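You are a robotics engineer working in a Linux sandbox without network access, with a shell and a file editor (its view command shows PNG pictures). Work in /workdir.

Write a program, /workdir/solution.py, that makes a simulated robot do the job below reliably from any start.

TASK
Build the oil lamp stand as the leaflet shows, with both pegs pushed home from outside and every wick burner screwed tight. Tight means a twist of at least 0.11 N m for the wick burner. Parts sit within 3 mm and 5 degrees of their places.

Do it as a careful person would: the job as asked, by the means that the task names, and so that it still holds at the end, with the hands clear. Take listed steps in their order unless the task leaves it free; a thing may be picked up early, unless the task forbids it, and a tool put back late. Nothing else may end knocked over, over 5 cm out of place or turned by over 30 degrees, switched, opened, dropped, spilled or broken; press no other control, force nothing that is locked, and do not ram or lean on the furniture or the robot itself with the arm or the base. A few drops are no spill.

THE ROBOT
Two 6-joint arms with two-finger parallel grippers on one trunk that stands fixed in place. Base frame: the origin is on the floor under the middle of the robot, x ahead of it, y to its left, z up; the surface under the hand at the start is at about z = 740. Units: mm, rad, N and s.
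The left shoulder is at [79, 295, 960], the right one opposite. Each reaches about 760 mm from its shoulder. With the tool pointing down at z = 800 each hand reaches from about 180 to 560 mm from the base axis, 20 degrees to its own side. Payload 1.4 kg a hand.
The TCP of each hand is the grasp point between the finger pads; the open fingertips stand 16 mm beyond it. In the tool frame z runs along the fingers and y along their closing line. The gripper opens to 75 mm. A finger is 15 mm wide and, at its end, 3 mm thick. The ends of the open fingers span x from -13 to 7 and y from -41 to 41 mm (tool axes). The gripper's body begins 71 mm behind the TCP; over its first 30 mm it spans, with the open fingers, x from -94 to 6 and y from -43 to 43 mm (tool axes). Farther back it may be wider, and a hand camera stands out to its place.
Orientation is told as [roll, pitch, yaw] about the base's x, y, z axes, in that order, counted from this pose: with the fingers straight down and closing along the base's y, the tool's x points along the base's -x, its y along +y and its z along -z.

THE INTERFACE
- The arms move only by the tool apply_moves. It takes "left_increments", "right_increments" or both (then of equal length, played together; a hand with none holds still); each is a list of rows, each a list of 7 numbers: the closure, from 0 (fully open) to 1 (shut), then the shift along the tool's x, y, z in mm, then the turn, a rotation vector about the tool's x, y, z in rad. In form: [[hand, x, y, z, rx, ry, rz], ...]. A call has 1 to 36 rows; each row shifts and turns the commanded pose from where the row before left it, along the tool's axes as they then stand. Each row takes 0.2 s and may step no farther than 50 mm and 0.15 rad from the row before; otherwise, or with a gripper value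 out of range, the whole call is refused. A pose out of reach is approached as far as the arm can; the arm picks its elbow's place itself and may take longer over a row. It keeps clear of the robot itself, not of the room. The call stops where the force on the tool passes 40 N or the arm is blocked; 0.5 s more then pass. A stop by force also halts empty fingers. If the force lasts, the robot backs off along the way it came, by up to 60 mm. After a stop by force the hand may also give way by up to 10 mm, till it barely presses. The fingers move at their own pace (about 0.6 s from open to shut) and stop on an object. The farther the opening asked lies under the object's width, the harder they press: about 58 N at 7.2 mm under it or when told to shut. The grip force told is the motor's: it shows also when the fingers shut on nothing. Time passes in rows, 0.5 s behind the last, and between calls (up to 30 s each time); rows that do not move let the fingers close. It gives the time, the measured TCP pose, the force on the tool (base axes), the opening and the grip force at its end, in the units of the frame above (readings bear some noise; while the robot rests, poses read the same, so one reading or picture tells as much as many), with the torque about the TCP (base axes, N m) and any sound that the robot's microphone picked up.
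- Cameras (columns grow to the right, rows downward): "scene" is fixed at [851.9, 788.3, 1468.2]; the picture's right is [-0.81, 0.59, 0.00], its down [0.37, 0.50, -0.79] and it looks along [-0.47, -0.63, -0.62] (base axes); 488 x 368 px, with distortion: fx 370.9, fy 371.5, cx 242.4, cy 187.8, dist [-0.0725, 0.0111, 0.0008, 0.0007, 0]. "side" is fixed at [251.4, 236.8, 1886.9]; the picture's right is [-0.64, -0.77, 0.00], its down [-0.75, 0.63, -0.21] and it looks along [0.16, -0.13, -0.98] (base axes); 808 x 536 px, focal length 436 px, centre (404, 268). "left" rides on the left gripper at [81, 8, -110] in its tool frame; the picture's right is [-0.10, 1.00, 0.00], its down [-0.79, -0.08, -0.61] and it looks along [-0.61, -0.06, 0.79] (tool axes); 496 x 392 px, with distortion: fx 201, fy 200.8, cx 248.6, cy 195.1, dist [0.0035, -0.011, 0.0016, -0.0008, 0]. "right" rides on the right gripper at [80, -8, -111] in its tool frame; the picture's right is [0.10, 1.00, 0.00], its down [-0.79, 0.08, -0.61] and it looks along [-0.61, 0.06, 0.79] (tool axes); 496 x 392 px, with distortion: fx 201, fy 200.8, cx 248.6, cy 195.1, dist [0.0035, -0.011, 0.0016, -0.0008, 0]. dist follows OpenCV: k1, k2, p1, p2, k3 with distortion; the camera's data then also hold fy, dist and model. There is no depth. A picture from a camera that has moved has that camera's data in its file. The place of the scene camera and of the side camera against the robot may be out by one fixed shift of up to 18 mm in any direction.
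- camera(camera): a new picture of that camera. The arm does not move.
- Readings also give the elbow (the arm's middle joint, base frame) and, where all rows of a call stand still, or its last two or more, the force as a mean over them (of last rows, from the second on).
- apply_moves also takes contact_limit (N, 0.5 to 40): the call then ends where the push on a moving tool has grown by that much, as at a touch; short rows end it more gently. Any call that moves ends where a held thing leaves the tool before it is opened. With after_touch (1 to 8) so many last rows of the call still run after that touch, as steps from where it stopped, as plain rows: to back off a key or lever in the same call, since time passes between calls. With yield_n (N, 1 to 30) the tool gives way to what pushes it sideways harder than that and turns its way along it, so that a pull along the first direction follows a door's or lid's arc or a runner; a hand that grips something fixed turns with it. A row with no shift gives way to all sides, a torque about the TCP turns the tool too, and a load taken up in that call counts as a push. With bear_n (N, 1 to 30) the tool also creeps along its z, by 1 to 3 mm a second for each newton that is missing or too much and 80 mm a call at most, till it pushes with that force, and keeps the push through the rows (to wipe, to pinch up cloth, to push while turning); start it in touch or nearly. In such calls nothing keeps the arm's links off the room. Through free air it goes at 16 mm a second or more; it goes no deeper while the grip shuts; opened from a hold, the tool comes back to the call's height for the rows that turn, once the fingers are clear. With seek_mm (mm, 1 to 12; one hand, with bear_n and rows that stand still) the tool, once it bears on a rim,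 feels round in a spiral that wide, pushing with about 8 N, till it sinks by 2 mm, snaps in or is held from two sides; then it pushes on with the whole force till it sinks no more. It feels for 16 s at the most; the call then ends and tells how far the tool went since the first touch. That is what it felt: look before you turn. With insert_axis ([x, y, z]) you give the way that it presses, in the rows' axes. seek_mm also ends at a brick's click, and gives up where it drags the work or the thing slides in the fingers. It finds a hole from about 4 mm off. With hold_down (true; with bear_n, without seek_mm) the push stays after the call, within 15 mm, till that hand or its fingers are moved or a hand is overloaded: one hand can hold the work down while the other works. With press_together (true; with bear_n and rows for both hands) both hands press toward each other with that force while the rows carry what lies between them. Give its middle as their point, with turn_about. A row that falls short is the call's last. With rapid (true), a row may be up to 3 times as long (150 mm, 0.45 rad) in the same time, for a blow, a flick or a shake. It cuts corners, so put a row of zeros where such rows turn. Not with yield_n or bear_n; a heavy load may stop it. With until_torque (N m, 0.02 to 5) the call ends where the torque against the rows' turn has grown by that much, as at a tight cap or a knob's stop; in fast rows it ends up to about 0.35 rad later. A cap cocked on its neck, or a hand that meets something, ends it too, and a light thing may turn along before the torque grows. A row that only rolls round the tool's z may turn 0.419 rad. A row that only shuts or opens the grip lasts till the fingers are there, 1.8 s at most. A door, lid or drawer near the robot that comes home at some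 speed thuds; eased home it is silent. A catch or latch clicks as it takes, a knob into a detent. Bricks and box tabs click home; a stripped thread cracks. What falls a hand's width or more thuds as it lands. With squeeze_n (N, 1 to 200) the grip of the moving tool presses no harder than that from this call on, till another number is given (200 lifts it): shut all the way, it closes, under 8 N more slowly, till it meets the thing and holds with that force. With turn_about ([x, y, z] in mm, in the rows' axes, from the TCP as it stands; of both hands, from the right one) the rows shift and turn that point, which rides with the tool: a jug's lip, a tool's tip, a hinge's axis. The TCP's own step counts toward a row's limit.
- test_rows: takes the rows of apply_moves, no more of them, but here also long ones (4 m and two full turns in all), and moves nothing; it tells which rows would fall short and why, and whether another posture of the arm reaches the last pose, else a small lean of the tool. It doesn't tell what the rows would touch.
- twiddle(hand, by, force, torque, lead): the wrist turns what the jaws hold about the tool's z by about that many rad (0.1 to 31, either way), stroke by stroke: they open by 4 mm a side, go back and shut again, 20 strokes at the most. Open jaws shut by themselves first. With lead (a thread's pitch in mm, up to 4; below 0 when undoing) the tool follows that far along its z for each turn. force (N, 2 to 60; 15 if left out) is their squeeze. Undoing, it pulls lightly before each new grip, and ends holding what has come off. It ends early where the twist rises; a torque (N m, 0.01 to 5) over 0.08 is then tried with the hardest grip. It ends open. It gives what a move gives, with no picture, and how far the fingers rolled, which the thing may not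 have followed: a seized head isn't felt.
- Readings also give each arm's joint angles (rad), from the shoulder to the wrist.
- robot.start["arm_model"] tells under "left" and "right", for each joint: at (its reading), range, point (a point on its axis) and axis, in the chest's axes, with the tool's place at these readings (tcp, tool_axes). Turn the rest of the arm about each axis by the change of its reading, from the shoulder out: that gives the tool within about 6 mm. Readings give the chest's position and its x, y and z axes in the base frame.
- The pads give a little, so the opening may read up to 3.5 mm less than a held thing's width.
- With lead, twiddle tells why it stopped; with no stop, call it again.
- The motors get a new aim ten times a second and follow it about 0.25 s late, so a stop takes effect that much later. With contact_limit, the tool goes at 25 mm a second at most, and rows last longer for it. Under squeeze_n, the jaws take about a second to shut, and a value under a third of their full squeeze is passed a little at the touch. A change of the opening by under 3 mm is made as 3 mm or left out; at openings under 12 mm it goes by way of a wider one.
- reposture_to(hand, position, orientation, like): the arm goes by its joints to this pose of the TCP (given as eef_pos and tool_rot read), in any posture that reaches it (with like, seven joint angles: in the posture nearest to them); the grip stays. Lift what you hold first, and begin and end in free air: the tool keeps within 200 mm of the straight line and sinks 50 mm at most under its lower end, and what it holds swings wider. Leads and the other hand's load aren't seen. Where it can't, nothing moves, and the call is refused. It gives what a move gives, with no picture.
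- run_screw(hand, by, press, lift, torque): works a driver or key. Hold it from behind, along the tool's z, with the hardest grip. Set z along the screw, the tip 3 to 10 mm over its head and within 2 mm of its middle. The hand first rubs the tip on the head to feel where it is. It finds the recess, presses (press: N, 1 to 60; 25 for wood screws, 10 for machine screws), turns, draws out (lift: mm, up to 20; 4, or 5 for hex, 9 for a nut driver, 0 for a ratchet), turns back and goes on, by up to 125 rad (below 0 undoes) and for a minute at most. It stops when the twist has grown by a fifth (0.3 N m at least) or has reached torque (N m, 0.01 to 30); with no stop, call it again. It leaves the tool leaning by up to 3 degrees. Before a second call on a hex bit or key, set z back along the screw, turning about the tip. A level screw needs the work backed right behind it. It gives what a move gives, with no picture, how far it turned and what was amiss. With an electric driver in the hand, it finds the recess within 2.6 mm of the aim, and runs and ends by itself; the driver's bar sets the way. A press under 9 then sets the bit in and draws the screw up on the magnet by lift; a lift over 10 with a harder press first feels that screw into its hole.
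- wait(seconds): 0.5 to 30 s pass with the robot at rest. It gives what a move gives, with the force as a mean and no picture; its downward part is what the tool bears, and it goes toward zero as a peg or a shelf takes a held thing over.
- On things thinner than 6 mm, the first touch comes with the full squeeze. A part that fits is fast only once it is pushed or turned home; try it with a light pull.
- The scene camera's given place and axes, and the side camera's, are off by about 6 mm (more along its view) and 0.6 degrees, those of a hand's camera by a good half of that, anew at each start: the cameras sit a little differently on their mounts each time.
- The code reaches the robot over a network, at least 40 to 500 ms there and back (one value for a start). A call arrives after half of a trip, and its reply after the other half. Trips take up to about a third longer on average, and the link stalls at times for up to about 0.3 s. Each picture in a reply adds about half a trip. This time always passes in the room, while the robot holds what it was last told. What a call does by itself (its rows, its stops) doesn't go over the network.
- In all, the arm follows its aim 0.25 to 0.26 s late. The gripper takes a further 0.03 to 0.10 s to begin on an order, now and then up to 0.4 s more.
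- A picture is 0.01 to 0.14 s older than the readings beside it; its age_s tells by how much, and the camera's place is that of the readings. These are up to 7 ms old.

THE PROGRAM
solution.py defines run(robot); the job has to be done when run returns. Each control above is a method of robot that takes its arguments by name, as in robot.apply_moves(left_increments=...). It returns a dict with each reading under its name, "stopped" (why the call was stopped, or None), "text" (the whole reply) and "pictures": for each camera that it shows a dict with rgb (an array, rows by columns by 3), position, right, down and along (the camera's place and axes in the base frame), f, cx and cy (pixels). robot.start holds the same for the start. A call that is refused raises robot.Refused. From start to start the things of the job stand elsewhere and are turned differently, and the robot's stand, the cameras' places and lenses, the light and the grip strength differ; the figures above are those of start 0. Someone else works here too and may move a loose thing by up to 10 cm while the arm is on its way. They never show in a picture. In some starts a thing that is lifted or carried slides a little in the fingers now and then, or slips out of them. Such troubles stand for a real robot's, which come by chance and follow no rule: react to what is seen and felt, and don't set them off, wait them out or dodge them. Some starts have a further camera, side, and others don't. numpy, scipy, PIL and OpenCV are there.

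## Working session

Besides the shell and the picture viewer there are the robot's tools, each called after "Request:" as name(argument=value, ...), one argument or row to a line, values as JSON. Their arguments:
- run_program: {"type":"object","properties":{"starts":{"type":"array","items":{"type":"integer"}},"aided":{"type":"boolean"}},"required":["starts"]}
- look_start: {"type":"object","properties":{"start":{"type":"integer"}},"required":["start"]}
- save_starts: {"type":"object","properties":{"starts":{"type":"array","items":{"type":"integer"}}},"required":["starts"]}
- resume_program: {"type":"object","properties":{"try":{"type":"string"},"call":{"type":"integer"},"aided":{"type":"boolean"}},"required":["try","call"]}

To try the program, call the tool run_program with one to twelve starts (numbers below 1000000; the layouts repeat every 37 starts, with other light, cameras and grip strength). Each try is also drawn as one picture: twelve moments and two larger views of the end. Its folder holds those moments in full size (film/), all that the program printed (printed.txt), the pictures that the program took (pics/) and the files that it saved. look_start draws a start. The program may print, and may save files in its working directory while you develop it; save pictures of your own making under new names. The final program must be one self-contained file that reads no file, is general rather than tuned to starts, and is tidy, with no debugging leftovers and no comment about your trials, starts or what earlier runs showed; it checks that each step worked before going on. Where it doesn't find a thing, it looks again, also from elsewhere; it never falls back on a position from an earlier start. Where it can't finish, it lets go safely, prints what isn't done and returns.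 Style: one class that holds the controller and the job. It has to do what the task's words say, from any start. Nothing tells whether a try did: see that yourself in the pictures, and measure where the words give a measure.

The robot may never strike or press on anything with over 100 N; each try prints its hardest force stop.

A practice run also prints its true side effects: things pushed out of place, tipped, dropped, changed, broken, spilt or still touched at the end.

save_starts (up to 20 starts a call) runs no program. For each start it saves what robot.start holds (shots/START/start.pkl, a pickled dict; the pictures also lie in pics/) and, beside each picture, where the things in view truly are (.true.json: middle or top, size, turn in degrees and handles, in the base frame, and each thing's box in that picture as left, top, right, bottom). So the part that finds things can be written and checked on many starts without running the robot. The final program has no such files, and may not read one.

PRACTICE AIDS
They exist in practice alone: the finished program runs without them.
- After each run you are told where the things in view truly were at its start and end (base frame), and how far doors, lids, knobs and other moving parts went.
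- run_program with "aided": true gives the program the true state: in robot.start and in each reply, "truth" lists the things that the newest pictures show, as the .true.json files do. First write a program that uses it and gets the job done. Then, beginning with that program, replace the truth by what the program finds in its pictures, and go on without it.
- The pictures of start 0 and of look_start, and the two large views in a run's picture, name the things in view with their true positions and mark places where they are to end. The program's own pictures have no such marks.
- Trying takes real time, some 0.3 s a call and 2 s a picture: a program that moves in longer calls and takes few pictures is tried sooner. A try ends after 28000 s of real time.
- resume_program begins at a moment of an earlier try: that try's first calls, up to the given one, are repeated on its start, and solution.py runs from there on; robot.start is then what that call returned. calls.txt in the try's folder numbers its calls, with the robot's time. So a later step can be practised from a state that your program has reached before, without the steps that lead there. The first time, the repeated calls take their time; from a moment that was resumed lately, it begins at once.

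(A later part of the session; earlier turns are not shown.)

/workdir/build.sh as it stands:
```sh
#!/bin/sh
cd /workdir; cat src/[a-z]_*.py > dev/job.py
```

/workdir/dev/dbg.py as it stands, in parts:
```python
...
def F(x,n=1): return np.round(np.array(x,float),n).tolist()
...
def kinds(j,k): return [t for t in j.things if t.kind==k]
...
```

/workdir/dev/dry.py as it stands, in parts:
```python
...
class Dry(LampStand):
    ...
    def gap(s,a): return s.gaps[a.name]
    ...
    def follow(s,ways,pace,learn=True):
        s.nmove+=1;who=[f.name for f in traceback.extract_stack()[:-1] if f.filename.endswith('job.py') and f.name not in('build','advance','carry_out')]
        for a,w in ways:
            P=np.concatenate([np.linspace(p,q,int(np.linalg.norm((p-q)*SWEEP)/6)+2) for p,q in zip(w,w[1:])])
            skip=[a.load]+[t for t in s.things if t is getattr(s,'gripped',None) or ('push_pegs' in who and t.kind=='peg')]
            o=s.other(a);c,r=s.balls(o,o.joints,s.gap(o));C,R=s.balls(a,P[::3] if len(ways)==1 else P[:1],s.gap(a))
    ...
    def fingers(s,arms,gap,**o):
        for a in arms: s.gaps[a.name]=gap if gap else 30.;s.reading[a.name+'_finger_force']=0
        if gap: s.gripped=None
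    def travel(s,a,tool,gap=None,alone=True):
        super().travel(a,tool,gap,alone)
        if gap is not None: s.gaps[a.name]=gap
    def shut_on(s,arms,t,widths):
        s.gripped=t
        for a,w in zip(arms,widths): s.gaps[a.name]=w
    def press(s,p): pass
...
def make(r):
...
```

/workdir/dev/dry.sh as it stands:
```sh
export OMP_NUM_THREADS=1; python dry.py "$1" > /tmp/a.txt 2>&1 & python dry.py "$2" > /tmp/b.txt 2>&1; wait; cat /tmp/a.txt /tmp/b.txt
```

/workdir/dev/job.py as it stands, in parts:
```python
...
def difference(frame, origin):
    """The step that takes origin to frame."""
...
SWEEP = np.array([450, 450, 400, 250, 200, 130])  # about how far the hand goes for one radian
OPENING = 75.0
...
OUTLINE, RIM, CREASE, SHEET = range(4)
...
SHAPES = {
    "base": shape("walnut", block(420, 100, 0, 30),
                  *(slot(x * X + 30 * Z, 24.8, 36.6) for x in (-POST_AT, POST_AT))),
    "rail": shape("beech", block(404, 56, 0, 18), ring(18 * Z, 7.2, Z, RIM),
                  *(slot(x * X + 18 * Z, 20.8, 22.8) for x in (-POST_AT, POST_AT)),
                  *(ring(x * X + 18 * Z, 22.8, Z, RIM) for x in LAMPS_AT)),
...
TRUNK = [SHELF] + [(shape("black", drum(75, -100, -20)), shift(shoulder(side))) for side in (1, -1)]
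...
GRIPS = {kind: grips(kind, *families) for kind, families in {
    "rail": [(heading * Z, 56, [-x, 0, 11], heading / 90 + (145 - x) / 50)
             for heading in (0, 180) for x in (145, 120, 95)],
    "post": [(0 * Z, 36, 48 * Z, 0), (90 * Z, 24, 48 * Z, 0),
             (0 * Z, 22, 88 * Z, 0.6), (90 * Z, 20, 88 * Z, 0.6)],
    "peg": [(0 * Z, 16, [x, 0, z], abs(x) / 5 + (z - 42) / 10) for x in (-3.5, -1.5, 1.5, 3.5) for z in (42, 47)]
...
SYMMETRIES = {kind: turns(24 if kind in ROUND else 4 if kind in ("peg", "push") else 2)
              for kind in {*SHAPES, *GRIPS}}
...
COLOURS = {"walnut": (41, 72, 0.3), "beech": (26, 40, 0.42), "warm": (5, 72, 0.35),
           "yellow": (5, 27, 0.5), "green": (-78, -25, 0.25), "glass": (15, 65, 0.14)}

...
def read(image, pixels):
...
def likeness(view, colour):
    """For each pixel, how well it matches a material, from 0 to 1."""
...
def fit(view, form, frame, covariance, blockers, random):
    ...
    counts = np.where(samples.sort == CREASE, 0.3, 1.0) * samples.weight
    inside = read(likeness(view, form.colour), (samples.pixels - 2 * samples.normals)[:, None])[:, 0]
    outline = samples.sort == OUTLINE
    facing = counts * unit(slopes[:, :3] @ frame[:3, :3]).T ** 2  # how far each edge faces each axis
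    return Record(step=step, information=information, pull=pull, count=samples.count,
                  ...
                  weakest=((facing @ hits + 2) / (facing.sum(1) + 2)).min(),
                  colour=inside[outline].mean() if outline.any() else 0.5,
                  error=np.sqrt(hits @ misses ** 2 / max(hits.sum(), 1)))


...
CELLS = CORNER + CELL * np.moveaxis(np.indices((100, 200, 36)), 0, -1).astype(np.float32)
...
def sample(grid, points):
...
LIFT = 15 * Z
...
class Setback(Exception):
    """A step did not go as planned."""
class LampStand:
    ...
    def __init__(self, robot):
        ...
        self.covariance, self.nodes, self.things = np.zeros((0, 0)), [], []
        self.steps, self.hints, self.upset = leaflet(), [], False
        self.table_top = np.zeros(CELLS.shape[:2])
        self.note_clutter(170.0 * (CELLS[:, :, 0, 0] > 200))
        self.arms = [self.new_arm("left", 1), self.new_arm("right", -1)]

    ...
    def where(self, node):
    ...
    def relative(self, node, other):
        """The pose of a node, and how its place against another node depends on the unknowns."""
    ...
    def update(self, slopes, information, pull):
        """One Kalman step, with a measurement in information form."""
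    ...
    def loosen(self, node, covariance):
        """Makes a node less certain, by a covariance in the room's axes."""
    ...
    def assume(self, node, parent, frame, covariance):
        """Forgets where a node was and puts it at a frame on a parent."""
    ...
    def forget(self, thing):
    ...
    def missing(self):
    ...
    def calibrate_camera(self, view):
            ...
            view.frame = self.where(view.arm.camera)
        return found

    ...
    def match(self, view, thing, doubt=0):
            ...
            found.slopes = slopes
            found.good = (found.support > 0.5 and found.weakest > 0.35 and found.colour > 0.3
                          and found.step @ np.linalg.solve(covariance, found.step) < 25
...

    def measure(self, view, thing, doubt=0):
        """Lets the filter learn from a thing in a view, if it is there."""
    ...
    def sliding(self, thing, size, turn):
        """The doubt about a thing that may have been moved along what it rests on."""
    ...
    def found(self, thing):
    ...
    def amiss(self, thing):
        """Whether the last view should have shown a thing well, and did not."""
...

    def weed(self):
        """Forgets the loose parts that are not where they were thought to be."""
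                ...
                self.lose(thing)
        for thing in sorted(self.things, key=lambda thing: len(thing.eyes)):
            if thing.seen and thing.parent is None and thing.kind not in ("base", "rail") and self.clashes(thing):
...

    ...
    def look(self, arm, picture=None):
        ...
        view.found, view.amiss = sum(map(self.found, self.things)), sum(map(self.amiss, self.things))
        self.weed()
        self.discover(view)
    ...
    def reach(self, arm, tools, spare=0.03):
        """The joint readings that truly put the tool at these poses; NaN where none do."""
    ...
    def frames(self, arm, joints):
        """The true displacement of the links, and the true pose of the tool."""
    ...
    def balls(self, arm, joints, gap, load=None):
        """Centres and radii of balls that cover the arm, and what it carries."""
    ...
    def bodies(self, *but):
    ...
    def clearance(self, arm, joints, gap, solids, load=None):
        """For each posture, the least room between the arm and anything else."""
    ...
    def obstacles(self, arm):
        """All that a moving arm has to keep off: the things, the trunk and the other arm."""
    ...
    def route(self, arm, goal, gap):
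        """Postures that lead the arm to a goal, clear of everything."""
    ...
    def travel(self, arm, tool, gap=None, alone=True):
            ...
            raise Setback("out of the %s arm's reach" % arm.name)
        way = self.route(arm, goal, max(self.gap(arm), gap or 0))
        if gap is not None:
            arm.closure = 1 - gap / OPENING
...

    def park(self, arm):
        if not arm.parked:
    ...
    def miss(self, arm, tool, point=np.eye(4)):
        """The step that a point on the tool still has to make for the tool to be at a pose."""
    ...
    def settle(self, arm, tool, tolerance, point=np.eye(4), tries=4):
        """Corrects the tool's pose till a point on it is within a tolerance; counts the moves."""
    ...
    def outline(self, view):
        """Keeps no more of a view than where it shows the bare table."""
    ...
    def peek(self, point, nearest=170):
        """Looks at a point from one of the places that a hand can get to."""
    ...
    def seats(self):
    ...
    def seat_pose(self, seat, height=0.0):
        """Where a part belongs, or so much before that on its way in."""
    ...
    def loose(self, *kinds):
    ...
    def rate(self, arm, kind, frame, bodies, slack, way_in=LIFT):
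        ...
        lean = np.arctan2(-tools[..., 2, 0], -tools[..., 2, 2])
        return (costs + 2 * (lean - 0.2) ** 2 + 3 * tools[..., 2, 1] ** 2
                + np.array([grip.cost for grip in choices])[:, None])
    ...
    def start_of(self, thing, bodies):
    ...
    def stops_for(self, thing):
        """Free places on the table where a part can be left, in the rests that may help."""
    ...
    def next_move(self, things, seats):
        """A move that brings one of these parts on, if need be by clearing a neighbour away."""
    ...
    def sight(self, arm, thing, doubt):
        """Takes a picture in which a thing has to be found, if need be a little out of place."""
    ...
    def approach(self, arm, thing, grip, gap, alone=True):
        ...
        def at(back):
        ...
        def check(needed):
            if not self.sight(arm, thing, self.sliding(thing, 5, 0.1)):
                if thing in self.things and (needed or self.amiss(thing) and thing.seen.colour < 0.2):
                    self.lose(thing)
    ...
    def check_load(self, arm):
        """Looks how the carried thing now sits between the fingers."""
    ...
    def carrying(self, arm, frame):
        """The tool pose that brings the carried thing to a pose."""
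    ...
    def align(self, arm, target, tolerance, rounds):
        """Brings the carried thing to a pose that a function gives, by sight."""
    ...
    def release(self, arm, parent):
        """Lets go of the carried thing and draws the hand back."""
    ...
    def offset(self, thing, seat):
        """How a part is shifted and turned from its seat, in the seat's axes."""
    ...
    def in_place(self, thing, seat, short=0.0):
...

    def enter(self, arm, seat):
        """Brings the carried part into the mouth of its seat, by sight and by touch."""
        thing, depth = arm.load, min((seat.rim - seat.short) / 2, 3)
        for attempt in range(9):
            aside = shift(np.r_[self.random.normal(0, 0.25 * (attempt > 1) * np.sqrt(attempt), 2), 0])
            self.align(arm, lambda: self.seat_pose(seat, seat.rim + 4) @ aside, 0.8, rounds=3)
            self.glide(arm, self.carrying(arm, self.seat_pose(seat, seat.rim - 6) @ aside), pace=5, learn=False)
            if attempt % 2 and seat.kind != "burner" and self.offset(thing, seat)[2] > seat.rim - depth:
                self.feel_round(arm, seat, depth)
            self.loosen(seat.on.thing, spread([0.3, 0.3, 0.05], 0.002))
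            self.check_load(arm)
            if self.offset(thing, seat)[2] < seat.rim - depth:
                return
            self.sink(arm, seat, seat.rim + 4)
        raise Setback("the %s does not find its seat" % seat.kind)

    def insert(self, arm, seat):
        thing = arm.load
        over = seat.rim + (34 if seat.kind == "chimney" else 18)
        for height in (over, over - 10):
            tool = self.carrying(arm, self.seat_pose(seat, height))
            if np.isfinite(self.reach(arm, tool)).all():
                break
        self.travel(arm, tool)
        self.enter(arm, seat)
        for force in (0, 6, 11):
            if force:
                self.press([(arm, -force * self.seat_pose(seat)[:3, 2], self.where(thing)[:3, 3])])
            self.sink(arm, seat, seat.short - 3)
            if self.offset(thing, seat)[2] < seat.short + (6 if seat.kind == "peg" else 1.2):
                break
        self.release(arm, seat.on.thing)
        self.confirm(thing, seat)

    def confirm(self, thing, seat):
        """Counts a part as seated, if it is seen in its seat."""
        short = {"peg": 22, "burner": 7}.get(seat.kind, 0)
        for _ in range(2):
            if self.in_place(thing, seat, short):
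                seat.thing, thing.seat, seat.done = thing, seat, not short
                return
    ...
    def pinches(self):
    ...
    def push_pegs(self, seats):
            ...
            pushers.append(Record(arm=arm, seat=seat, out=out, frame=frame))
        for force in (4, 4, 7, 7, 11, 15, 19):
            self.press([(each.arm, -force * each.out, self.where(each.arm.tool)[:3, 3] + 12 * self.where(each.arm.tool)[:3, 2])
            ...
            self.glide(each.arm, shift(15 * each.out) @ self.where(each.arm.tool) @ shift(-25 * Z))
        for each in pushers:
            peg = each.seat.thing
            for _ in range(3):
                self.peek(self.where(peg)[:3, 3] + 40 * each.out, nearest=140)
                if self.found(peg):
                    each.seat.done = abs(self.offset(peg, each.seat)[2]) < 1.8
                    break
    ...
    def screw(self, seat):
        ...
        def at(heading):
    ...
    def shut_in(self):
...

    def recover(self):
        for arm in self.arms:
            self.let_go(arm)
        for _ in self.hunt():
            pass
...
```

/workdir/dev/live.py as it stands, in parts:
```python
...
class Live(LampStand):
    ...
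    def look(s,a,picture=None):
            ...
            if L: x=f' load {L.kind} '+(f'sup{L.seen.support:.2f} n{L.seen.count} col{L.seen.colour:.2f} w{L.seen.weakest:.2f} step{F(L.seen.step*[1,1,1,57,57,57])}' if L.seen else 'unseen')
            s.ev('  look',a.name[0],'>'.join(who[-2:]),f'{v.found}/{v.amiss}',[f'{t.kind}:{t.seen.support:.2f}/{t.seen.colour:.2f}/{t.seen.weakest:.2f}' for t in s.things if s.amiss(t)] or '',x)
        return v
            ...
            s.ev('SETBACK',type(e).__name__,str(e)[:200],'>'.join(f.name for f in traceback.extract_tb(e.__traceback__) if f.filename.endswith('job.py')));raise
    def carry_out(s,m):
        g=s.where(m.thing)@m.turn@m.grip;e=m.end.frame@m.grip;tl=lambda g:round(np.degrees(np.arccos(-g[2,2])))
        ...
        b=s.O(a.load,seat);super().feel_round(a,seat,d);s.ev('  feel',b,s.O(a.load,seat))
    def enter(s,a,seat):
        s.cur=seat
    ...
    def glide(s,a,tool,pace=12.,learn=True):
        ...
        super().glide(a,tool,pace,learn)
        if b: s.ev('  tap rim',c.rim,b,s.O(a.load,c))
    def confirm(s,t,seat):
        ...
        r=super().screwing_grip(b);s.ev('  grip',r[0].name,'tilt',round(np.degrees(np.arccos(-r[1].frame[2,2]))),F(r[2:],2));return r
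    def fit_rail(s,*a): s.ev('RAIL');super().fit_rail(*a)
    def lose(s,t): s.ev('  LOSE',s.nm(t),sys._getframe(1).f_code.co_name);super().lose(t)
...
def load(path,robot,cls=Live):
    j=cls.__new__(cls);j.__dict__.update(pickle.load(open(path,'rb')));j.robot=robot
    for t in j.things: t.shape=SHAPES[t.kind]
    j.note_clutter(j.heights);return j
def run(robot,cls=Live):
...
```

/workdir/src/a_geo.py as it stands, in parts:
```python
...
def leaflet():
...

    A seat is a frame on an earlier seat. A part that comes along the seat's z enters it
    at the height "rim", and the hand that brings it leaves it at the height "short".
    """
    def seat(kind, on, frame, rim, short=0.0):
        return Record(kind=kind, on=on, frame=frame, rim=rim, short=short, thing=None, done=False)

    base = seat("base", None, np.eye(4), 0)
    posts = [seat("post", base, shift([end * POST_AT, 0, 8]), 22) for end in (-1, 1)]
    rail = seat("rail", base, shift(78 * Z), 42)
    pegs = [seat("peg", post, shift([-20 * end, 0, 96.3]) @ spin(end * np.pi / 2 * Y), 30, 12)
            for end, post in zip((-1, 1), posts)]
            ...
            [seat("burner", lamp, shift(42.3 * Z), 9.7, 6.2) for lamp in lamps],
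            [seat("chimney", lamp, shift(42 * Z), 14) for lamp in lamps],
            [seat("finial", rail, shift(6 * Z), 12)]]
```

View /workdir/v/m.png

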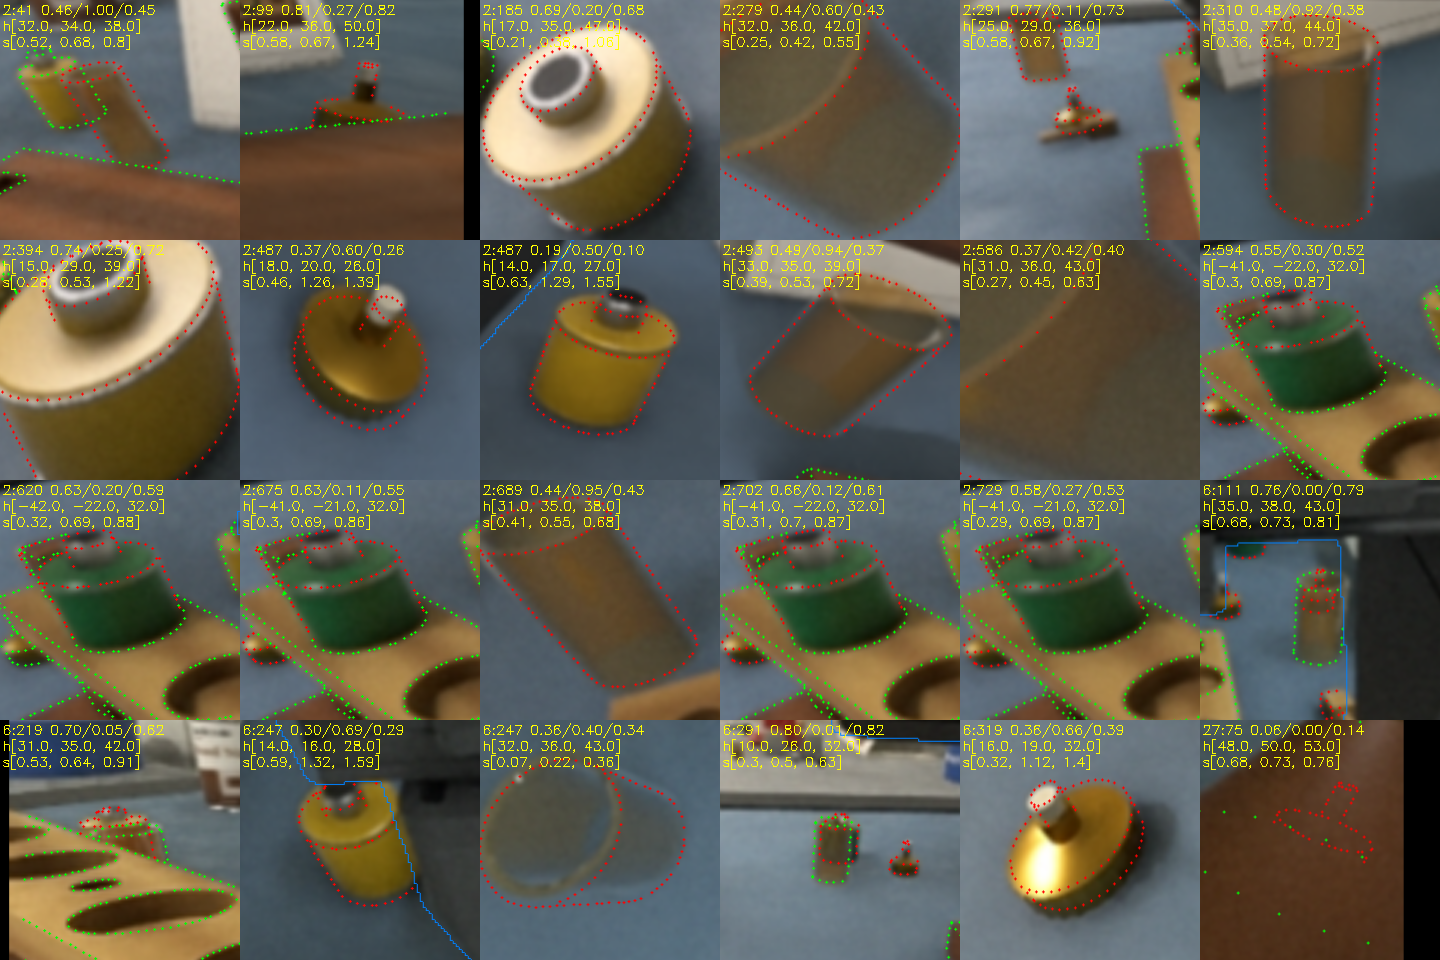

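```bash
cd /workdir && cat > ed.py <<'EOF'
def ed(name,*pairs):
    import glob
    p=glob.glob(f'/workdir/src/{name}*.py')[0];s=open(p).read()
    for a,b in zip(pairs[::2],pairs[1::2]):
        if isinstance(a,tuple): i=s.index(a[0]);k=s.index(a[1],i+1);s=s[:i]+b+s[k:]
        else:
            assert s.count(a)==1,(s.count(a),a);s=s.replace(a,b)
    open(p,'w').write(s)
EOF
python - <<'EOF'
from ed import ed
ed('b','"green": (-78, -25, 0.25)','"green": (-78, -10, 0.25)',
('    inside = read(likeness','    facing ='),'''    inside = (samples.pixels - 2 * samples.normals)[None, samples.sort == OUTLINE]
    colour, bare = (read(likeness(view, name), inside).mean() if inside.size else 0.5
                    for name in (form.colour, "cloth"))
''','colour=inside[outline].mean() if outline.any() else 0.5,','colour=colour, bare=bare,')
ed('c',('            found.good = (','        return found'),'''            found.good = (found.support > (0.5 if np.all(doubt == 0) else 0.58) and found.weakest > 0.35
                          and (found.colour > 0.3 or thing.trusted and found.support > 0.65 > 2 * found.bare)
                          and found.step @ np.linalg.solve(covariance, found.step) < 25
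                          and found.count * found.support > 14)
''',
('    def weed(self):','        for thing in sorted(self.things, key=lambda thing: len'),'''    def weed(self, view):
        """Follows the loose parts that have shifted, and forgets those that are not there."""
        for thing in [thing for thing in self.things if self.amiss(thing) and thing.parent is None]:
            bare = thing.seen.bare
            if not thing.trusted:
                self.forget(thing)
            elif not self.measure(view, thing, self.sliding(thing, 3, 0.05)):
                thing.misses += 6 if bare > 0.75 else 3 if bare > 0.5 else 0.5
                if thing.misses > 5 and thing.kind not in ("base", "rail"):
                    self.lose(thing)
''','self.weed()','self.weed(view)',
'self.steps, self.hints, self.upset = leaflet(), [], False','self.steps, self.hints, self.mishaps, self.upset = leaflet(), [], [], False')
ed('e','''        return (costs + 2 * (lean''','''        for tool in self.mishaps:
            costs += 5 * (np.linalg.norm((tools - tool) * [80, 80, 80, 1], axis=(-2, -1)) < 70)
        return (costs + 2 * (lean''',
'(needed or self.amiss(thing) and thing.seen.colour < 0.2)','needed')
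ed('a',('    A seat is a frame on an earlier seat.','    base = seat('),'''    A seat is a frame on an earlier seat. A part that comes along the seat's z enters it
    at the height "rim", and the hand that brings it leaves it at the height "short".
    A seat yields to a touch by "give", and leaves its part so much "play" sideways.
    """
    def seat(kind, on, frame, rim, short=0.0, give=0.0, play=0.4):
        return Record(kind=kind, on=on, frame=frame, rim=rim, short=short, give=give, play=play,
                      thing=None, done=False)

''','spin(end * np.pi / 2 * Y), 30, 12)','spin(end * np.pi / 2 * Y), 30, 12, 8)','shift(42 * Z), 14)','shift(42 * Z), 14, play=2)')
ed('f',('    def enter(','    def carry_out('),'''    def enter(self, arm, seat):
        """Brings the carried part into the mouth of its seat, by sight and by touch."""
        thing, depth = arm.load, min((seat.rim - seat.short) / 2, 3) + 0.75 * seat.give
        for attempt in range(12):
            aside = shift(np.r_[self.random.normal(0, 0.3 * (attempt > 1) * np.sqrt(attempt), 2), 0])
            self.align(arm, lambda: self.seat_pose(seat, seat.rim + 4) @ aside, 0.8, rounds=3)
            tap = self.seat_pose(seat, seat.rim - 6 - seat.give) @ aside
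            self.glide(arm, self.carrying(arm, tap), pace=5, learn=False)
            if attempt % 2 and seat.kind != "burner" and self.offset(thing, seat)[2] > seat.rim - depth:
                self.feel_round(arm, seat, depth)
            self.loosen(seat.on.thing, spread([0.3, 0.3, 0.05], 0.002))
            self.check_load(arm)
            if self.offset(thing, seat)[2] < seat.rim - depth and self.go_home(arm, seat):
                return
            self.sink(arm, seat, seat.rim + 4)
        raise Setback("the %s does not find its seat" % seat.kind)

    def go_home(self, arm, seat):
        """Moves the carried part on into its seat; tells whether it got there."""
        for force in (0, 6) if seat.give else (0, 6, 11):
            if force:
                self.press([(arm, -force * self.seat_pose(seat)[:3, 2], self.where(arm.load)[:3, 3])])
            self.sink(arm, seat, seat.short - 3)
            left = self.offset(arm.load, seat)[2] - seat.short
            if left < 1.2 + seat.give / 2:
                return True
        return left < 2.5 + seat.give / 4

    def insert(self, arm, seat):
        thing = arm.load
        over = seat.rim + (34 if seat.kind == "chimney" else 18)
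        for height in (over, over - 10):
            tool = self.carrying(arm, self.seat_pose(seat, height))
            if np.isfinite(self.reach(arm, tool)).all():
                break
        self.travel(arm, tool)
        self.enter(arm, seat)
        self.release(arm, seat.on.thing)
        self.confirm(thing, seat)

    def confirm(self, thing, seat):
        """Counts a part as seated if it is seen in its seat, which from then on holds it true."""
        short = {"peg": 20, "burner": 7}.get(seat.kind, 0)
        for _ in range(3):
            if self.in_place(thing, seat, short):
                seat.thing, thing.seat, seat.done = thing, seat, not short
                frame, slopes = self.relative(thing, seat.on.thing)
                axes = twice(self.seat_pose(seat)[:3, :3])
                information = axes @ np.linalg.inv(spread(
                    [seat.play, seat.play, 0.3 + 3 * short], [0.005 + short / 800] * 2 + [1])) @ axes.T
                self.update(slopes, information, -information @ axes @ self.offset(thing, seat))
                return
            self.loosen(thing, spread(1, 0.02))
            self.peek(self.where(thing)[:3, 3] + 20 * Z)
        raise Setback("the %s does not sit right" % thing.kind)

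''',
('        for force in (4, 4, 7, 7','        for each in pushers:\n            peg = each.seat.thing\n            for _'),'''        force, hardest = 4, min(10 + 4 * self.peg_pushes, 21)
        self.peg_pushes += 1
        for _ in range(12):
            before = self.pinches()
            self.press([(each.arm, -force * each.out, point + 4 * self.where(each.arm.tool)[:3, 2])
                        for each, point in zip(pushers, before)])
            closer = np.linalg.norm(before[0] - before[1]) - np.linalg.norm(np.subtract(*self.pinches()))
            force += 3 * (closer < 1.5)
            left = np.mean([self.miss(each.arm, self.seat_pose(each.seat) @ each.frame)[:3] @ -each.out
                            for each in pushers])
            if force > hardest or left < -6:
                break
        self.loosen(self.steps[0][0].thing, spread([1, 3, 0], [0, 0, 0.005]))
        for each in pushers:
            peg = each.seat.thing
            height = np.clip(left, 0, max(self.offset(peg, each.seat)[2], 0))
            self.assume(peg, peg.parent, each.seat.frame @ shift(height * Z), spread(0.4, 0.015))
            self.loosen(peg, np.pad(np.outer(each.out, each.out) * 3 ** 2, (0, 3)))
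            self.relax(each.arm)
            self.glide(each.arm, shift(15 * each.out) @ self.where(each.arm.tool) @ shift(-25 * Z))
''','each.seat.done = abs(self.offset(peg, each.seat)[2]) < 1.8','each.seat.done = self.offset(peg, each.seat)[2] < 1.5',
'''    def recover(self):
        for arm in self.arms:
''','''    def recover(self):
        self.mishaps += [self.where(arm.tool) for arm in self.arms if not arm.parked]
        for arm in self.arms:
''')
ed('c','        self.table_top = np.zeros(CELLS.shape[:2])\n','        self.table_top, self.peg_pushes = np.zeros(CELLS.shape[:2]), 0\n')
EOF
./build.sh; cd dev; python - <<'EOF'
s=open('live.py').read()
s=s.replace("    for t in j.things: t.shape=SHAPES[t.kind]\n","""    for t in j.things: t.shape=SHAPES[t.kind];t.seen=None
    for q,n in zip(j.seats(),[q for st in leaflet() for q in st]): vars(q).update({k:v for k,v in vars(n).items() if k not in('on','thing','done')})
    for k,v in dict(mishaps=[],peg_pushes=0).items(): vars(j).setdefault(k,v)
""")
s=s.replace("{t.seen.weakest:.2f}' for","{t.seen.weakest:.2f}/b{t.seen.bare:.1f}' for")
s=s.replace("if b: s.ev('  tap rim',c.rim,b,s.O(a.load,c))","if b: s.ev('  tap rim',c.rim,b[:3],s.O(a.load,c),'up',round(s.seat_pose(c)[2,0]))")
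open('live.py','w').write(s)
EOF
cat > ../solution.py <<'EOF'
import sys;sys.path[:0]=['/workdir/dev']
from live import run
EOF
time sh dry.sh "[2,6,8,11,26]" "[27,0,7,18,33]"
```

```text
2 25s p224 m309 poR poL peR peL grL grR yeR yeL buL s10 buR s10 buL s10 buR s10 chL chR chR chL fiR | ok {'pick>approach>travel:burner': '-7.1/503'}
6 26s p223 m307 poR poL peL peR grL grR yeL yeL buR s10 buL s10 buL s10 buR s10 chR chL chL chR fiR | ok {'pick>approach>travel:peg': '-12.3/311'}
8 45s p247 m334 poR poL peL* peL chL* fiR* peR yeL grR grL yeR buR s10 buR s10 buR s10 buL s10 chL chR chL chL fiR | ok 
11 34s p239 m324 poL poR peL* peL peR* peR yeL grL yeR grL buL s10 buL s10 buR s10 buL s10 chR chL chL chR fiR | ok 
26 30s p0 m4  | [('Setback: no grip reaches the yellow', 8), ('Not done: post, post, rail, peg, peg, green, yellow, yellow, green, bu', 1)] 
27 30s p232 m317 poL poR peR peL* peL yeR grR grL yeL buR s10 buL s10 buR s10 buL s10 chL chR chL chR fiR | ok {'pick>approach>travel:peg': '-11.8/152'}
0 27s p0 m4  | [('Setback: no grip reaches the chimney', 8), ('Not done: post, post, rail, peg, peg, green, yellow, yellow, green, bu', 1)] 
7 22s p224 m303 poL poL peR peL grR yeL grL yeL buL s10 buL s10 buR s10 buR s11 chL chL chL chR fiR | ok 
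18 29s p232 m314 poL poR fiR* peR peL grL grL yeL yeL buL s10 buL s10 buL s10 buR s11 chL chL chL chR fiR | ok 
33 25s p234 m319 poR poL peL peR grR yeR yeL grL buL s11 buL s10 buR s10 buR s11 chL chR chR chL fiR* fiR | ok {'pick>approach>travel:finial': '-0.8/491'}
real	2m41.604s
user	4m34.836s
sys	0m0.812s
```

```bash
cd /workdir/dev && cat > q6.py <<'EOF'
from dry import *
class D2(Dry):
    def follow(s,ways,pace,learn=True):
        n=len(s.worst);a,w=ways[0];super().follow(ways,pace,learn)
        if len(s.worst)>n:
            P=np.concatenate([np.linspace(p,q,int(np.linalg.norm((p-q)*SWEEP)/6)+2) for p,q in zip(w,w[1:])]);r=s.clearance(a,P,s.gap(a),solids_of(s.bodies(a.load)+TRUNK));i=r.argmin()
            C,R=s.balls(a,P[i],s.gap(a));T=s.frames(a,P[i])[1]
            print(s.worst[-1],len(w),i,len(P),F(r[[0,-1]]),F(T[:3,3]),[(k,F((distance(C,solids_of(b))-R).min())) for k,b in [(t.kind,[(t.shape,s.where(t))]) for t in s.things]+[('trunk',TRUNK)] if (distance(C,solids_of(b))-R).min()<3],F((sample(s.clutter,C)-R).min()));sys.exit()
j=make(int(sys.argv[1]));j.__class__=D2;j.build()
EOF
OMP_NUM_THREADS=1 python q6.py 6;OMP_NUM_THREADS=1 python q6.py 2
```

```text
pick>approach>travel:peg -12.3/311 3 114 115 [26.4, -12.3] [217.1, 116.7, 801.5] [('trunk', -12.3)] 44.0
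pick>approach>travel:burner -7.1/503 3 105 106 [44.0, -7.1] [551.5, -164.4, 789.9] [('rail', -7.1)] 24.3
```

```bash
cd /workdir && python - <<'EOF'
from ed import ed
ed('d','''        way = self.route(arm, goal, max(self.gap(arm), gap or 0))
''','''        way = self.route(arm, goal, self.gap(arm) if gap is None else gap)
''')
s=open('dev/dry.py').read()
s=s.replace("""        super().travel(a,tool,gap,alone)
        if gap is not None: s.gaps[a.name]=gap
""","""        if gap is not None: s.gaps[a.name]=gap
        super().travel(a,tool,gap,alone)
""")
open('dev/dry.py','w').write(s)
EOF
./build.sh; cd dev; cat y.py feas.py; OMP_NUM_THREADS=1 python - <<'EOF'
from dry import *
for L,k,p in((26,'yellow',(712,-33)),(0,'chimney',(762,-261))):
    j=make(L);t=min(kinds(j,k),key=lambda t:np.linalg.norm(t.frame[:2,3]-p));print(j.where(t)[:3,3],j.where(kinds(j,'base')[0])[:3,3])
    for a in j.arms:
        G=GRIPS[k];T=j.where(t)@SYMMETRIES[k]@np.array([g.frame for g in G])[:,None]
        q=j.reach(a,np.stack([T,shift(LIFT)@T,T@shift(-45*Z)]));ok=np.isfinite(q[...,0]).all(0)&(T[...,2,2]<.1);rows=[]
        for i,s in np.argwhere(ok):
            r=[]
            for st in(0,2):
                C,R=j.balls(a,q[st,i,s],G[i].width+18);r.append([(distance(C,solids_of(j.bodies(t)))-R).min(),(C[:,2]-R-738).min(),(sample(j.clutter,C)-R).min()])
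            rows.append((np.min(r),round(np.degrees(np.arccos(-T[i,s,2,2]))),s*15,G[i].width,F(T[i,s,2,3]),F(r)))
        print(a.name,len(rows),*sorted(rows,reverse=True)[:3],sep='\n')
EOF
```

```text
from dry import *
def why(j,t,bodies,top=3):
    G=GRIPS[t.kind];tools=j.where(t)@SYMMETRIES[t.kind]@np.array([g.frame for g in G])[:,None];R=[]
    for a in j.arms:
        Q=j.reach(a,np.stack([tools,tools@shift(-18*Z),tools@shift(-STANDOFF*Z),shift(LIFT)@tools]));ok=np.isfinite(Q[...,0])
        print(' ',a.name,'reach by stage',ok.sum((1,2)),'all',ok.all(0).sum())
        for i,k in np.argwhere(ok.all(0)&(tools[...,2,2]<.1)):
            w=G[i].width;best=(99,)
            for st,gap in((0,min(w+18,75)),(0,w),(1,min(w+18,75)),(2,min(w+18,75)),(3,w)):
                c,r=j.balls(a,Q[st,i,k],gap)
                for n,d in(('trunk',distance(c,solids_of(TRUNK))),('things',distance(c,solids_of(bodies))),('table',c[:,2]-TABLE+2),('clutter',sample(j.clutter,c))):
                    m=(d-r).argmin();best=min(best,(round(float((d-r)[m]),1),n,st,int(r[m]),F(c[m],0)))
            R.append((best,a.name[0],w,F(tools[i,k,:3,2],2),F(tools[i,k,:3,0],1),F(Q[0,i,k],2)))
    for x in sorted(R,reverse=True)[:top]: print('   ',str(x).replace('.0,',',').replace('.0]',']'))
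if __name__=='__main__':
  for r,k,p in eval(sys.argv[1]):
    j=make(r);j.advance(j.steps[0]);t=min(kinds(j,k),key=lambda t:np.linalg.norm(j.where(t)[:2,3]-p));print(r,k,p);why(j,t,j.bodies(*j.loose(),*j.sure('rail')),2)
from dry import *
for r in eval(sys.argv[1]):
    j=make(r);j.advance(j.steps[0]);s=''
    for t in j.loose():
        idx=[i for i,st in enumerate(j.steps) if any(q.kind==t.kind for q in st)][0]
        c=[j.start_of(t,b).best.min() for b in(j.bodies(t),j.bodies(*j.loose()),j.bodies(*j.loose(),*j.sure('rail')),j.bodies(*j.loose(),*j.sure('rail'))+j.planned(j.steps[:idx+1]))]
        if max(c)>7:
            w=j.where(t);p=apply(w,t.shape.solids[-1:,:3])[0];s+=f' {t.kind}{F(p[:2],0)}'+(f'dir{np.degrees(np.arctan2(w[1,2],w[0,2])):.0f}' if t.kind=='peg' else '')+str(F(c,0))
    if s: print(r,'*' if os.path.exists(f'/workdir/v/lay{r}.pkl') else '',s.replace('.0',''))
[711.88 -33.48 739.99] [567.34   4.31 740.04]
left
50
(np.float64(-20.92584228515625), 80, np.int64(195), 18, 792.9, [[-17.2, -20.8, 21.0], [-20.9, -13.0, 44.0]])
(np.float64(-20.95635986328125), 80, np.int64(180), 18, 792.9, [[-3.0, -20.8, 18.7], [-21.0, -13.0, 44.0]])
(np.float64(-24.831167163606437), 70, np.int64(195), 44, 765.8, [[-20.4, -24.8, 12.1], [-24.5, -9.5, 44.0]])
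right
97
(np.float64(-5.07427978515625), 56, np.int64(240), 44, 783.6, [[-5.1, 27.0, 33.8], [20.0, 52.1, 44.0]])
(np.float64(-6.259033203125), 56, np.int64(255), 44, 783.6, [[-6.3, 27.0, 25.4], [9.4, 52.1, 44.0]])
(np.float64(-7.031890869140625), 53, np.int64(255), 44, 776.0, [[-7.0, 24.5, 25.2], [8.5, 51.5, 44.0]])
[ 762. -261.  740.] [497.   5. 740.]
left
0
right
90
(np.float64(-1.2779968976974487), 70, np.int64(225), 38, 798.8, [[97.7, 8.2, -1.3], [71.5, 23.6, 25.7]])
(np.float64(-1.2779968976974487), 70, np.int64(225), 38, 789.8, [[97.7, -0.8, -1.3], [71.5, 14.6, 25.7]])
(np.float64(-1.5294419527053833), 65, np.int64(225), 38, 799.5, [[97.7, 20.9, -1.5], [71.9, 39.9, 24.1]])
```

```bash
cd /workdir && python - <<'EOF'
from ed import ed
ed('a','(0 * Z, 18, 52.5 * Z, 4)]','(0 * Z, 18, 54.2 * Z, 4)]')
ed('f',('    def shut_in(self):','    def let_go('),'''    def rescue(self, step):
        """A move aside for a later part that the growing stand would shut in, if there is one."""
        fixed = self.bodies(*self.loose(), *self.loose("rail"))
        for index in range(self.steps.index(step) + 1, len(self.steps)):
            for thing in self.loose(*{seat.kind for seat in self.steps[index]} - {"rail"} or ["post"]):
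                if self.start_of(thing, fixed + self.planned(self.steps[:index + 1])).best.min() > 10:
                    with contextlib.suppress(Setback):
                        return self.next_move([thing], [])
        return None

    def advance(self, step):
        """Does the next thing that a step of the leaflet needs."""
        free = [seat for seat in step if not seat.thing]
        placed = [seat for seat in step if seat.thing and not seat.done]
        things = self.loose(*{seat.kind for seat in free})
        if placed and placed[0].kind == "burner":
            self.screw(placed[0])
        elif not free:
            self.push_pegs(step)
        elif not things:
            raise Setback("the %s is not found" % free[0].kind)
        elif free[0].kind == "base":
            free[0].thing, things[0].seat, free[0].done = things[0], free[0], True
        elif len(free) == len(step) and (move := self.rescue(step)):
            self.carry_out(move)
        elif free[0].kind == "rail":
            self.fit_rail(things[0], free[0])
        else:
            self.carry_out(self.next_move(things, free))

''',
'''                    if any(arm.load for arm in self.arms) or self.upset:
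                        self.upset = False
                        self.recover()
''','''                    if self.upset or self.missing():
                        self.recover()
''','''        self.mishaps += [self.where(arm.tool) for arm in self.arms if not arm.parked]
        for arm in self.arms:
            self.let_go(arm)
''','''        if self.upset:
            self.mishaps += [self.where(arm.tool) for arm in self.arms if not arm.parked]
            for arm in self.arms:
                self.let_go(arm)
        self.upset = False
''','setbacks > 7','setbacks > 9')
ed('e',('        def check(needed):','        far = '),'''        def check(needed):
            if not self.sight(arm, thing, self.sliding(thing, 5, 0.1)) and needed and thing in self.things:
                self.lose(thing)
            if thing not in self.things or (np.abs(difference(at(0), planned)) > [12] * 3 + [0.25] * 3).any():
                raise Setback("the %s is not where it was" % thing.kind)

        planned = at(0)
''','''        self.look(arm)
        if thing not in self.things:
            raise Setback("the %s is not where it was" % thing.kind)
        self.settle(arm, at(0)''','''        check(needed=False)
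        self.settle(arm, at(0)''')
EOF
./build.sh; cd dev; python - <<'EOF'
s=open('live.py').read()
s=s.replace("    def fit_rail(s,*a)","""    def rescue(s,step):
        m=super().rescue(step)
        if m: s.ev('RESCUE')
        return m
    def fit_rail(s,*a)""")
open('live.py','w').write(s)
EOF
grep -n "self.steps.index" job.py; timeout 560 sh dry.sh "[26,16,17,19,20,21,22]" "[23,24,25,28,29,30,31]"
```

```text
2061:        for index in range(self.steps.index(step) + 1, len(self.steps)):
2062:            for thing in self.loose(*{seat.kind for seat in self.steps[index]} - {"rail"} or ["post"]):
26 47s p253 m346 yeR* poL fiR* poR peL peR* peR yeL yeR grR grL buL s11 buR s11 buL s11 buR s11 chL chL chR chR fiR | ok {'fit_rail>approach>settle>glide:rail': '-8.2/105', 'fit_rail>let_rail_go>glide:rail': '-8.1/126'}
16 37s p233 m320 poR poL peL peR* peR yeL grR grL yeR buL s10 buR s10 buL s10 buR s10 chL chL chL chR fiR | ok 
17 43s p237 m324 poL poR peL* peL peL* peR yeL grR yeL grL buR s10 buR s10 buR s10 buL s10 chL chL chR chR fiR | ok 
19 28s p225 m307 poR poL peL peR yeR grR grL yeL buR s10 buR s10 buL s10 buL s10 chL chL chR chR fiR | ok 
20 27s p224 m309 poL poR peL peR yeL grL grR yeR buL s10 buL s10 buR s10 buR s10 chR chL chL chL fiR | ok 
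21 29s p223 m304 poL poL peR peL grL grR yeR yeL buL s10 buR s10 buR s10 buR s10 chL chL chL chR fiL | ok 
22 34s p233 m317 poL poL peL peR* peR yeL grL grR yeR buL s10 buR s10 buL s10 buR s10 chR chR chL chL fiR | ok 
23 29s p225 m310 poL poR peR peL grL grR yeR yeL buL s10 buL s10 buR s10 buR s11 chL chR chR chL fiR | ok {'push_pegs>peek>travel>park>travel:push': '-1.7/406'}
24 35s p230 m314 poL poR peL peL* peR grR yeR yeL grL buR s10 buL s10 buR s10 buL s10 chL chL chR chR fiR | ok {'push_pegs>peek>travel>park>travel:push': '0.4/406'}
25 28s p224 m311 poL poR peL peR grL yeL yeR grR buL s10 buR s10 buL s10 buL s10 chR chL chR chL fiR | ok 
28 110s p49 m54 poL poR peL | [('Setback: there is no room to work', 10), ('Not done: peg, peg, green, yellow, yellow, green, burner, burner, burn', 1)] {'fit_rail>approach>travel>park>travel:rail': '-1.5/312'}
29 24s p226 m312 poL poR peR peL yeL grL grR yeL buL s10 buL s10 buR s11 buR s11 chL chR chL chL fiR | ok 
30 29s p224 m308 poL poR peR peL yeL grR grL yeR buL s10 buR s10 buL s10 buL s10 chL chR chR chL fiR | ok 
31 29s p233 m323 poR* poL poR peR peL grL yeL yeR grR buL s10 buR s11 buR s11 buR s10 chL chL chR chL fiR | ok 
```

```bash
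cd /workdir && python - <<'EOF'
from ed import ed
ed('d',('        way = self.route(arm, goal, self.gap','    def park('),'''        cramped = gap and self.clearance(arm, arm.joints, gap, self.obstacles(arm)) < 4
        if gap is not None and not cramped:
            arm.closure = 1 - gap / OPENING
        self.follow([(arm, self.route(arm, goal, self.gap(arm) if gap is None or cramped else gap))], 35.0)
        if cramped:
            self.fingers([arm], gap)

''')
s=open('dev/dry.py').read()
s=s.replace("""        if gap is not None: s.gaps[a.name]=gap
        super().travel(a,tool,gap,alone)
""","""        super().travel(a,tool,gap,alone)
""").replace("        s.nmove+=1;who=","        for a,w in ways:\n            if a.closure!=getattr(a,'c0',0): s.gaps[a.name]=75*(1-a.closure);a.c0=a.closure\n        s.nmove+=1;who=").replace("s.reading[a.name+'_finger_force']=0\n","s.reading[a.name+'_finger_force']=0;a.closure=a.c0=1-gap/75+1e-6\n").replace("for a,w in zip(arms,widths): s.gaps[a.name]=w","for a,w in zip(arms,widths): s.gaps[a.name]=w;a.closure=a.c0=1.00001")
open('dev/dry.py','w').write(s)
EOF
./build.sh; cd dev; OMP_NUM_THREADS=1 python - <<'EOF'
from y import *
j=make(28);j.advance(j.steps[0])
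for t in j.things: print(t.kind,F(j.where(t)[:3,3],0),F(j.where(t)[:3,2],2) if t.kind=='peg' else '',end='; ')
print()
for st in j.steps[1:3]:
    while not all(q.done for q in st): j.advance(st)
j.advance(j.steps[3]);t=j.loose('peg')[0];why(j,t,j.bodies(t),3);s=j.start_of(t,j.bodies(t));print(s.best.min(1))
for a,i in np.argwhere(np.isfinite(s.best))[:12]: g=GRIPS['peg'][i];print(a,g.width,F(g.frame[:3,2],2),F(g.frame[:3,3]),F(s.best[a,i]))
st=j.stops_for(t);print(len(st),[(F(q.frame[:2,3],0),F((q.best+s.best).min())) for q in st][::6])
EOF
```

```text
base [412.0, 59.0, 740.0] ; peg [214.0, 220.0, 748.0] [0.23, 0.97, 0.0]; peg [178.0, -12.0, 748.0] [0.0, -1.0, -0.0]; burner [372.0, 347.0, 740.0] ; burner [209.0, 46.0, 740.0] ; burner [189.0, -160.0, 740.0] ; yellow [194.0, -244.0, 740.0] ; green [414.0, 411.0, 740.0] ; post [357.0, -261.0, 740.0] ; finial [386.0, -192.0, 740.0] ; chimney [563.0, 120.0, 740.0] ; burner [616.0, -145.0, 740.0] ; yellow [569.0, 435.0, 740.0] ; post [432.0, 512.0, 740.0] ; chimney [347.0, 430.0, 740.0] ; chimney [280.0, 541.0, 740.0] ; green [277.0, -251.0, 740.0] ; chimney [293.0, -181.0, 740.0] ; rail [302.0, 73.0, 740.0] ; Traceback (most recent call last):
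  File "<stdin>", line 6, in <module>
  File "/workdir/dev/job.py", line 2086, in advance
    self.fit_rail(things[0], free[0])
    ~~~~~~~~~~~~~^^^^^^^^^^^^^^^^^^^^
  File "/workdir/dev/dry.py", line 67, in fit_rail
    def fit_rail(s,*a): s.now='rail';super().fit_rail(*a)
                                     ~~~~~~~~~~~~~~~~^^^^
  File "/workdir/dev/job.py", line 1912, in fit_rail
    self.approach(hold.arm, rail, hold.frame, min(hold.width + 16, OPENING), alone=hold is holds[0])
    ~~~~~~~~~~~~~^^^^^^^^^^^^^^^^^^^^^^^^^^^^^^^^^^^^^^^^^^^^^^^^^^^^^^^^^^^^^^^^^^^^^^^^^^^^^^^^^^^
  File "/workdir/dev/job.py", line 1645, in approach
    self.travel(arm, at(120), gap, alone)
    ~~~~~~~~~~~^^^^^^^^^^^^^^^^^^^^^^^^^^
  File "/workdir/dev/dry.py", line 36, in travel
    super().travel(a,tool,gap,alone)
    ~~~~~~~~~~~~~~^^^^^^^^^^^^^^^^^^
  File "/workdir/dev/job.py", line 1339, in travel
    self.park(self.other(arm))
    ~~~~~~~~~^^^^^^^^^^^^^^^^^
  File "/workdir/dev/job.py", line 1352, in park
    self.travel(arm, aimed([290, 430 * arm.side, 1000], 0.2 * arm.side, 0.15), OPENING, alone=False)
    ~~~~~~~~~~~^^^^^^^^^^^^^^^^^^^^^^^^^^^^^^^^^^^^^^^^^^^^^^^^^^^^^^^^^^^^^^^^^^^^^^^^^^^^^^^^^^^^^
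  File "/workdir/dev/dry.py", line 36, in travel
    super().travel(a,tool,gap,alone)
    ~~~~~~~~~~~~~~^^^^^^^^^^^^^^^^^^
  File "/workdir/dev/job.py", line 1346, in travel
    self.follow([(arm, self.route(arm, goal, self.gap(arm) if gap is None or cramped else gap))], 35.0)
                       ~~~~~~~~~~^^^^^^^^^^^^^^^^^^^^^^^^^^^^^^^^^^^^^^^^^^^^^^^^^^^^^^^^^^^^^
  File "/workdir/dev/job.py", line 1254, in route
    raise Setback("no clear way for the %s arm" % arm.name)
job.Setback: no clear way for the right arm
```

```bash
cd /workdir/dev; cat >> y.py <<'EOF'
def near(j,a,q,gap,lim=15):
    C,R=j.balls(a,q,gap);T=j.frames(a,q)[1];o=[]
    for k,dd in [(t.kind,distance(C,solids_of([(t.shape,j.where(t))]))) for t in j.things]+[('trunk',distance(C,solids_of(TRUNK))),('clutter',sample(j.clutter,C))]:
        i=(dd-R).argmin()
        if dd[i]-R[i]<lim: o.append((k,F(dd[i]-R[i]),F(apply(inverse(T),C[i][None])[0],0)))
    return F(T[:3,3],0),F(T[:3,2],2),F(T[:3,0],2),F(q,2),o
EOF
OMP_NUM_THREADS=1 python - <<'EOF'
from y import *
j=make(28);j.advance(j.steps[0])
try:
  for st in j.steps[1:3]:
    while not all(q.done for q in st): j.advance(st)
except Setback: pass
a=j.arms[1];print(j.gap(a),near(j,a,a.joints,j.gap(a)),near(j,a,a.joints,75)[-1]);T=j.where(a.tool)
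for up in(10,25,60,110): print(up,near(j,a,j.reach(a,shift(up*Z)@T,0),j.gap(a)))
for b in(25,60): print(b,near(j,a,j.reach(a,T@shift(-b*Z),0),j.gap(a)))
EOF
```

```text
35 ([385.0, -119.0, 841.0], [0.5, 0.0, -0.87], [-0.87, -0.0, -0.5], [0.58, 0.27, 2.13, 0.29, 1.85, 0.51], [('post', 7.5, [-23.0, 18.0, -3.0]), ('finial', 9.6, [-26.0, -32.0, -75.0])]) [('finial', -1.4, [-23.0, -62.0, -51.0])]
10 ([385.0, -119.0, 851.0], [0.5, 0.0, -0.87], [-0.87, -0.0, -0.5], [0.58, 0.25, 2.11, 0.33, 1.85, 0.51], [('post', 7.5, [-15.0, 18.0, 6.0]), ('finial', 11.5, [-23.0, -42.0, -63.0])])
25 ([385.0, -119.0, 866.0], [0.5, 0.0, -0.87], [-0.87, -0.0, -0.5], [0.58, 0.22, 2.08, 0.39, 1.85, 0.51], [('post', 7.6, [-9.0, 17.0, 14.0]), ('finial', 13.4, [-23.0, -42.0, -51.0])])
60 ([385.0, -119.0, 901.0], [0.5, 0.0, -0.87], [-0.87, -0.0, -0.5], [0.58, 0.17, 1.99, 0.53, 1.85, 0.51], [])
110 ([385.0, -119.0, 951.0], [0.5, 0.0, -0.87], [-0.87, -0.0, -0.5], [0.58, 0.12, 1.84, 0.72, 1.85, 0.51], [])
25 ([372.0, -119.0, 863.0], [0.5, 0.0, -0.87], [-0.87, -0.0, -0.5], [0.6, 0.19, 2.13, 0.37, 1.85, 0.53], [('finial', 14.1, [-23.0, -42.0, -51.0])])
60 ([355.0, -119.0, 893.0], [0.5, 0.0, -0.87], [-0.87, -0.0, -0.5], [0.63, 0.09, 2.11, 0.5, 1.87, 0.56], [])
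```

```bash
cd /workdir && python - <<'EOF'
from ed import ed
ed('d','for least in (margin, 8.0):','for least in (margin, 8.0, 3.0):')
EOF
./build.sh; cd dev; OMP_NUM_THREADS=1 python - <<'EOF'
from y import *
j=make(28);j.advance(j.steps[0])
for st in j.steps[1:3]:
    while not all(q.done for q in st): j.advance(st)
j.advance(j.steps[3]);t=j.loose('peg')[0];why(j,t,j.bodies(t),3);s=j.start_of(t,j.bodies(t));print(s.best.min(1))
for a,i in np.argwhere(np.isfinite(s.best))[:12]: g=GRIPS['peg'][i];print(a,g.width,F(g.frame[:3,2],2),F(g.frame[:3,3]),F(s.best[a,i]))
print('alone');why(j,t,j.bodies(*j.loose()),3)
for u in j.loose():
    if np.linalg.norm(u.frame[:2,3]-t.frame[:2,3])<200: print(u.kind,F(u.frame[:2,3]),j.start_of(u,j.bodies(u)).best.min(1))
EOF
```

```text
  left reach by stage [188 180 172 188] all 172
  right reach by stage [250 231 247 245] all 210
    ((4.7, 'table', 0, 0, [184, -76, 743]), 'r', 52, [-0.17, 0, -0.98], [-1, -0, 0.2], [0.94, 0.59, 2.08, 0.57, 1.43, 0.94])
    ((4.7, 'table', 0, 0, [184, -76, 743]), 'l', 52, [-0.17, 0, -0.98], [-1, -0, 0.2], [1.06, 0.76, 1.76, 0.71, 1.42, 1.05])
    ((3.6, 'table', 0, 0, [183, -76, 742]), 'r', 52, [-0.34, -0, -0.94], [-0.9, -0, 0.3], [0.88, 0.7, 1.96, 0.71, 1.3, 0.85])
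[4.61 4.52]
0 52 [-0.98, 0.17, 0.0] [8.1, 2.1, 26.0] 5.6
0 52 [-0.34, -0.94, -0.0] [1.8, 10.4, 26.0] 5.2
0 52 [-0.17, -0.98, -0.0] [0.4, 10.6, 26.0] 4.6
0 52 [0.98, -0.17, -0.0] [-8.1, 2.9, 26.0] 5.6
1 52 [-0.98, 0.17, 0.0] [8.1, 2.1, 26.0] 5.5
1 52 [-0.34, -0.94, -0.0] [1.8, 10.4, 26.0] 5.1
1 52 [-0.17, -0.98, -0.0] [0.4, 10.6, 26.0] 4.5
1 52 [0.98, -0.17, -0.0] [-8.1, 2.9, 26.0] 5.5
alone
  left reach by stage [188 180 172 188] all 172
  right reach by stage [250 231 247 245] all 210
    ((4.7, 'table', 0, 0, [184, -76, 743]), 'r', 52, [-0.17, 0, -0.98], [-1, -0, 0.2], [0.94, 0.59, 2.08, 0.57, 1.43, 0.94])
    ((4.7, 'table', 0, 0, [184, -76, 743]), 'l', 52, [-0.17, 0, -0.98], [-1, -0, 0.2], [1.06, 0.76, 1.76, 0.71, 1.42, 1.05])
    ((3.6, 'table', 0, 0, [183, -76, 742]), 'r', 52, [-0.34, -0, -0.94], [-0.9, -0, 0.3], [0.88, 0.7, 1.96, 0.71, 1.3, 0.85])
burner [209.5, 45.7] [1.39 1.49]
burner [188.7, -159.7] [3.65 2.56]
peg [177.6, -11.7] [4.61 4.52]
```

```bash
cd /workdir/dev; cp job.py /tmp/job_at_batch.py; (OMP_NUM_THREADS=1 nice python dry.py "[28,32,34,35,36,0,1,3,4,5,9,10,12,13,14,15,23,24]" > /tmp/dry.txt 2>&1 &); free -m | head -2
```

```text
               total        used        free      shared  buff/cache   available
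Mem:            3984         343        3450          13         415        3641
```

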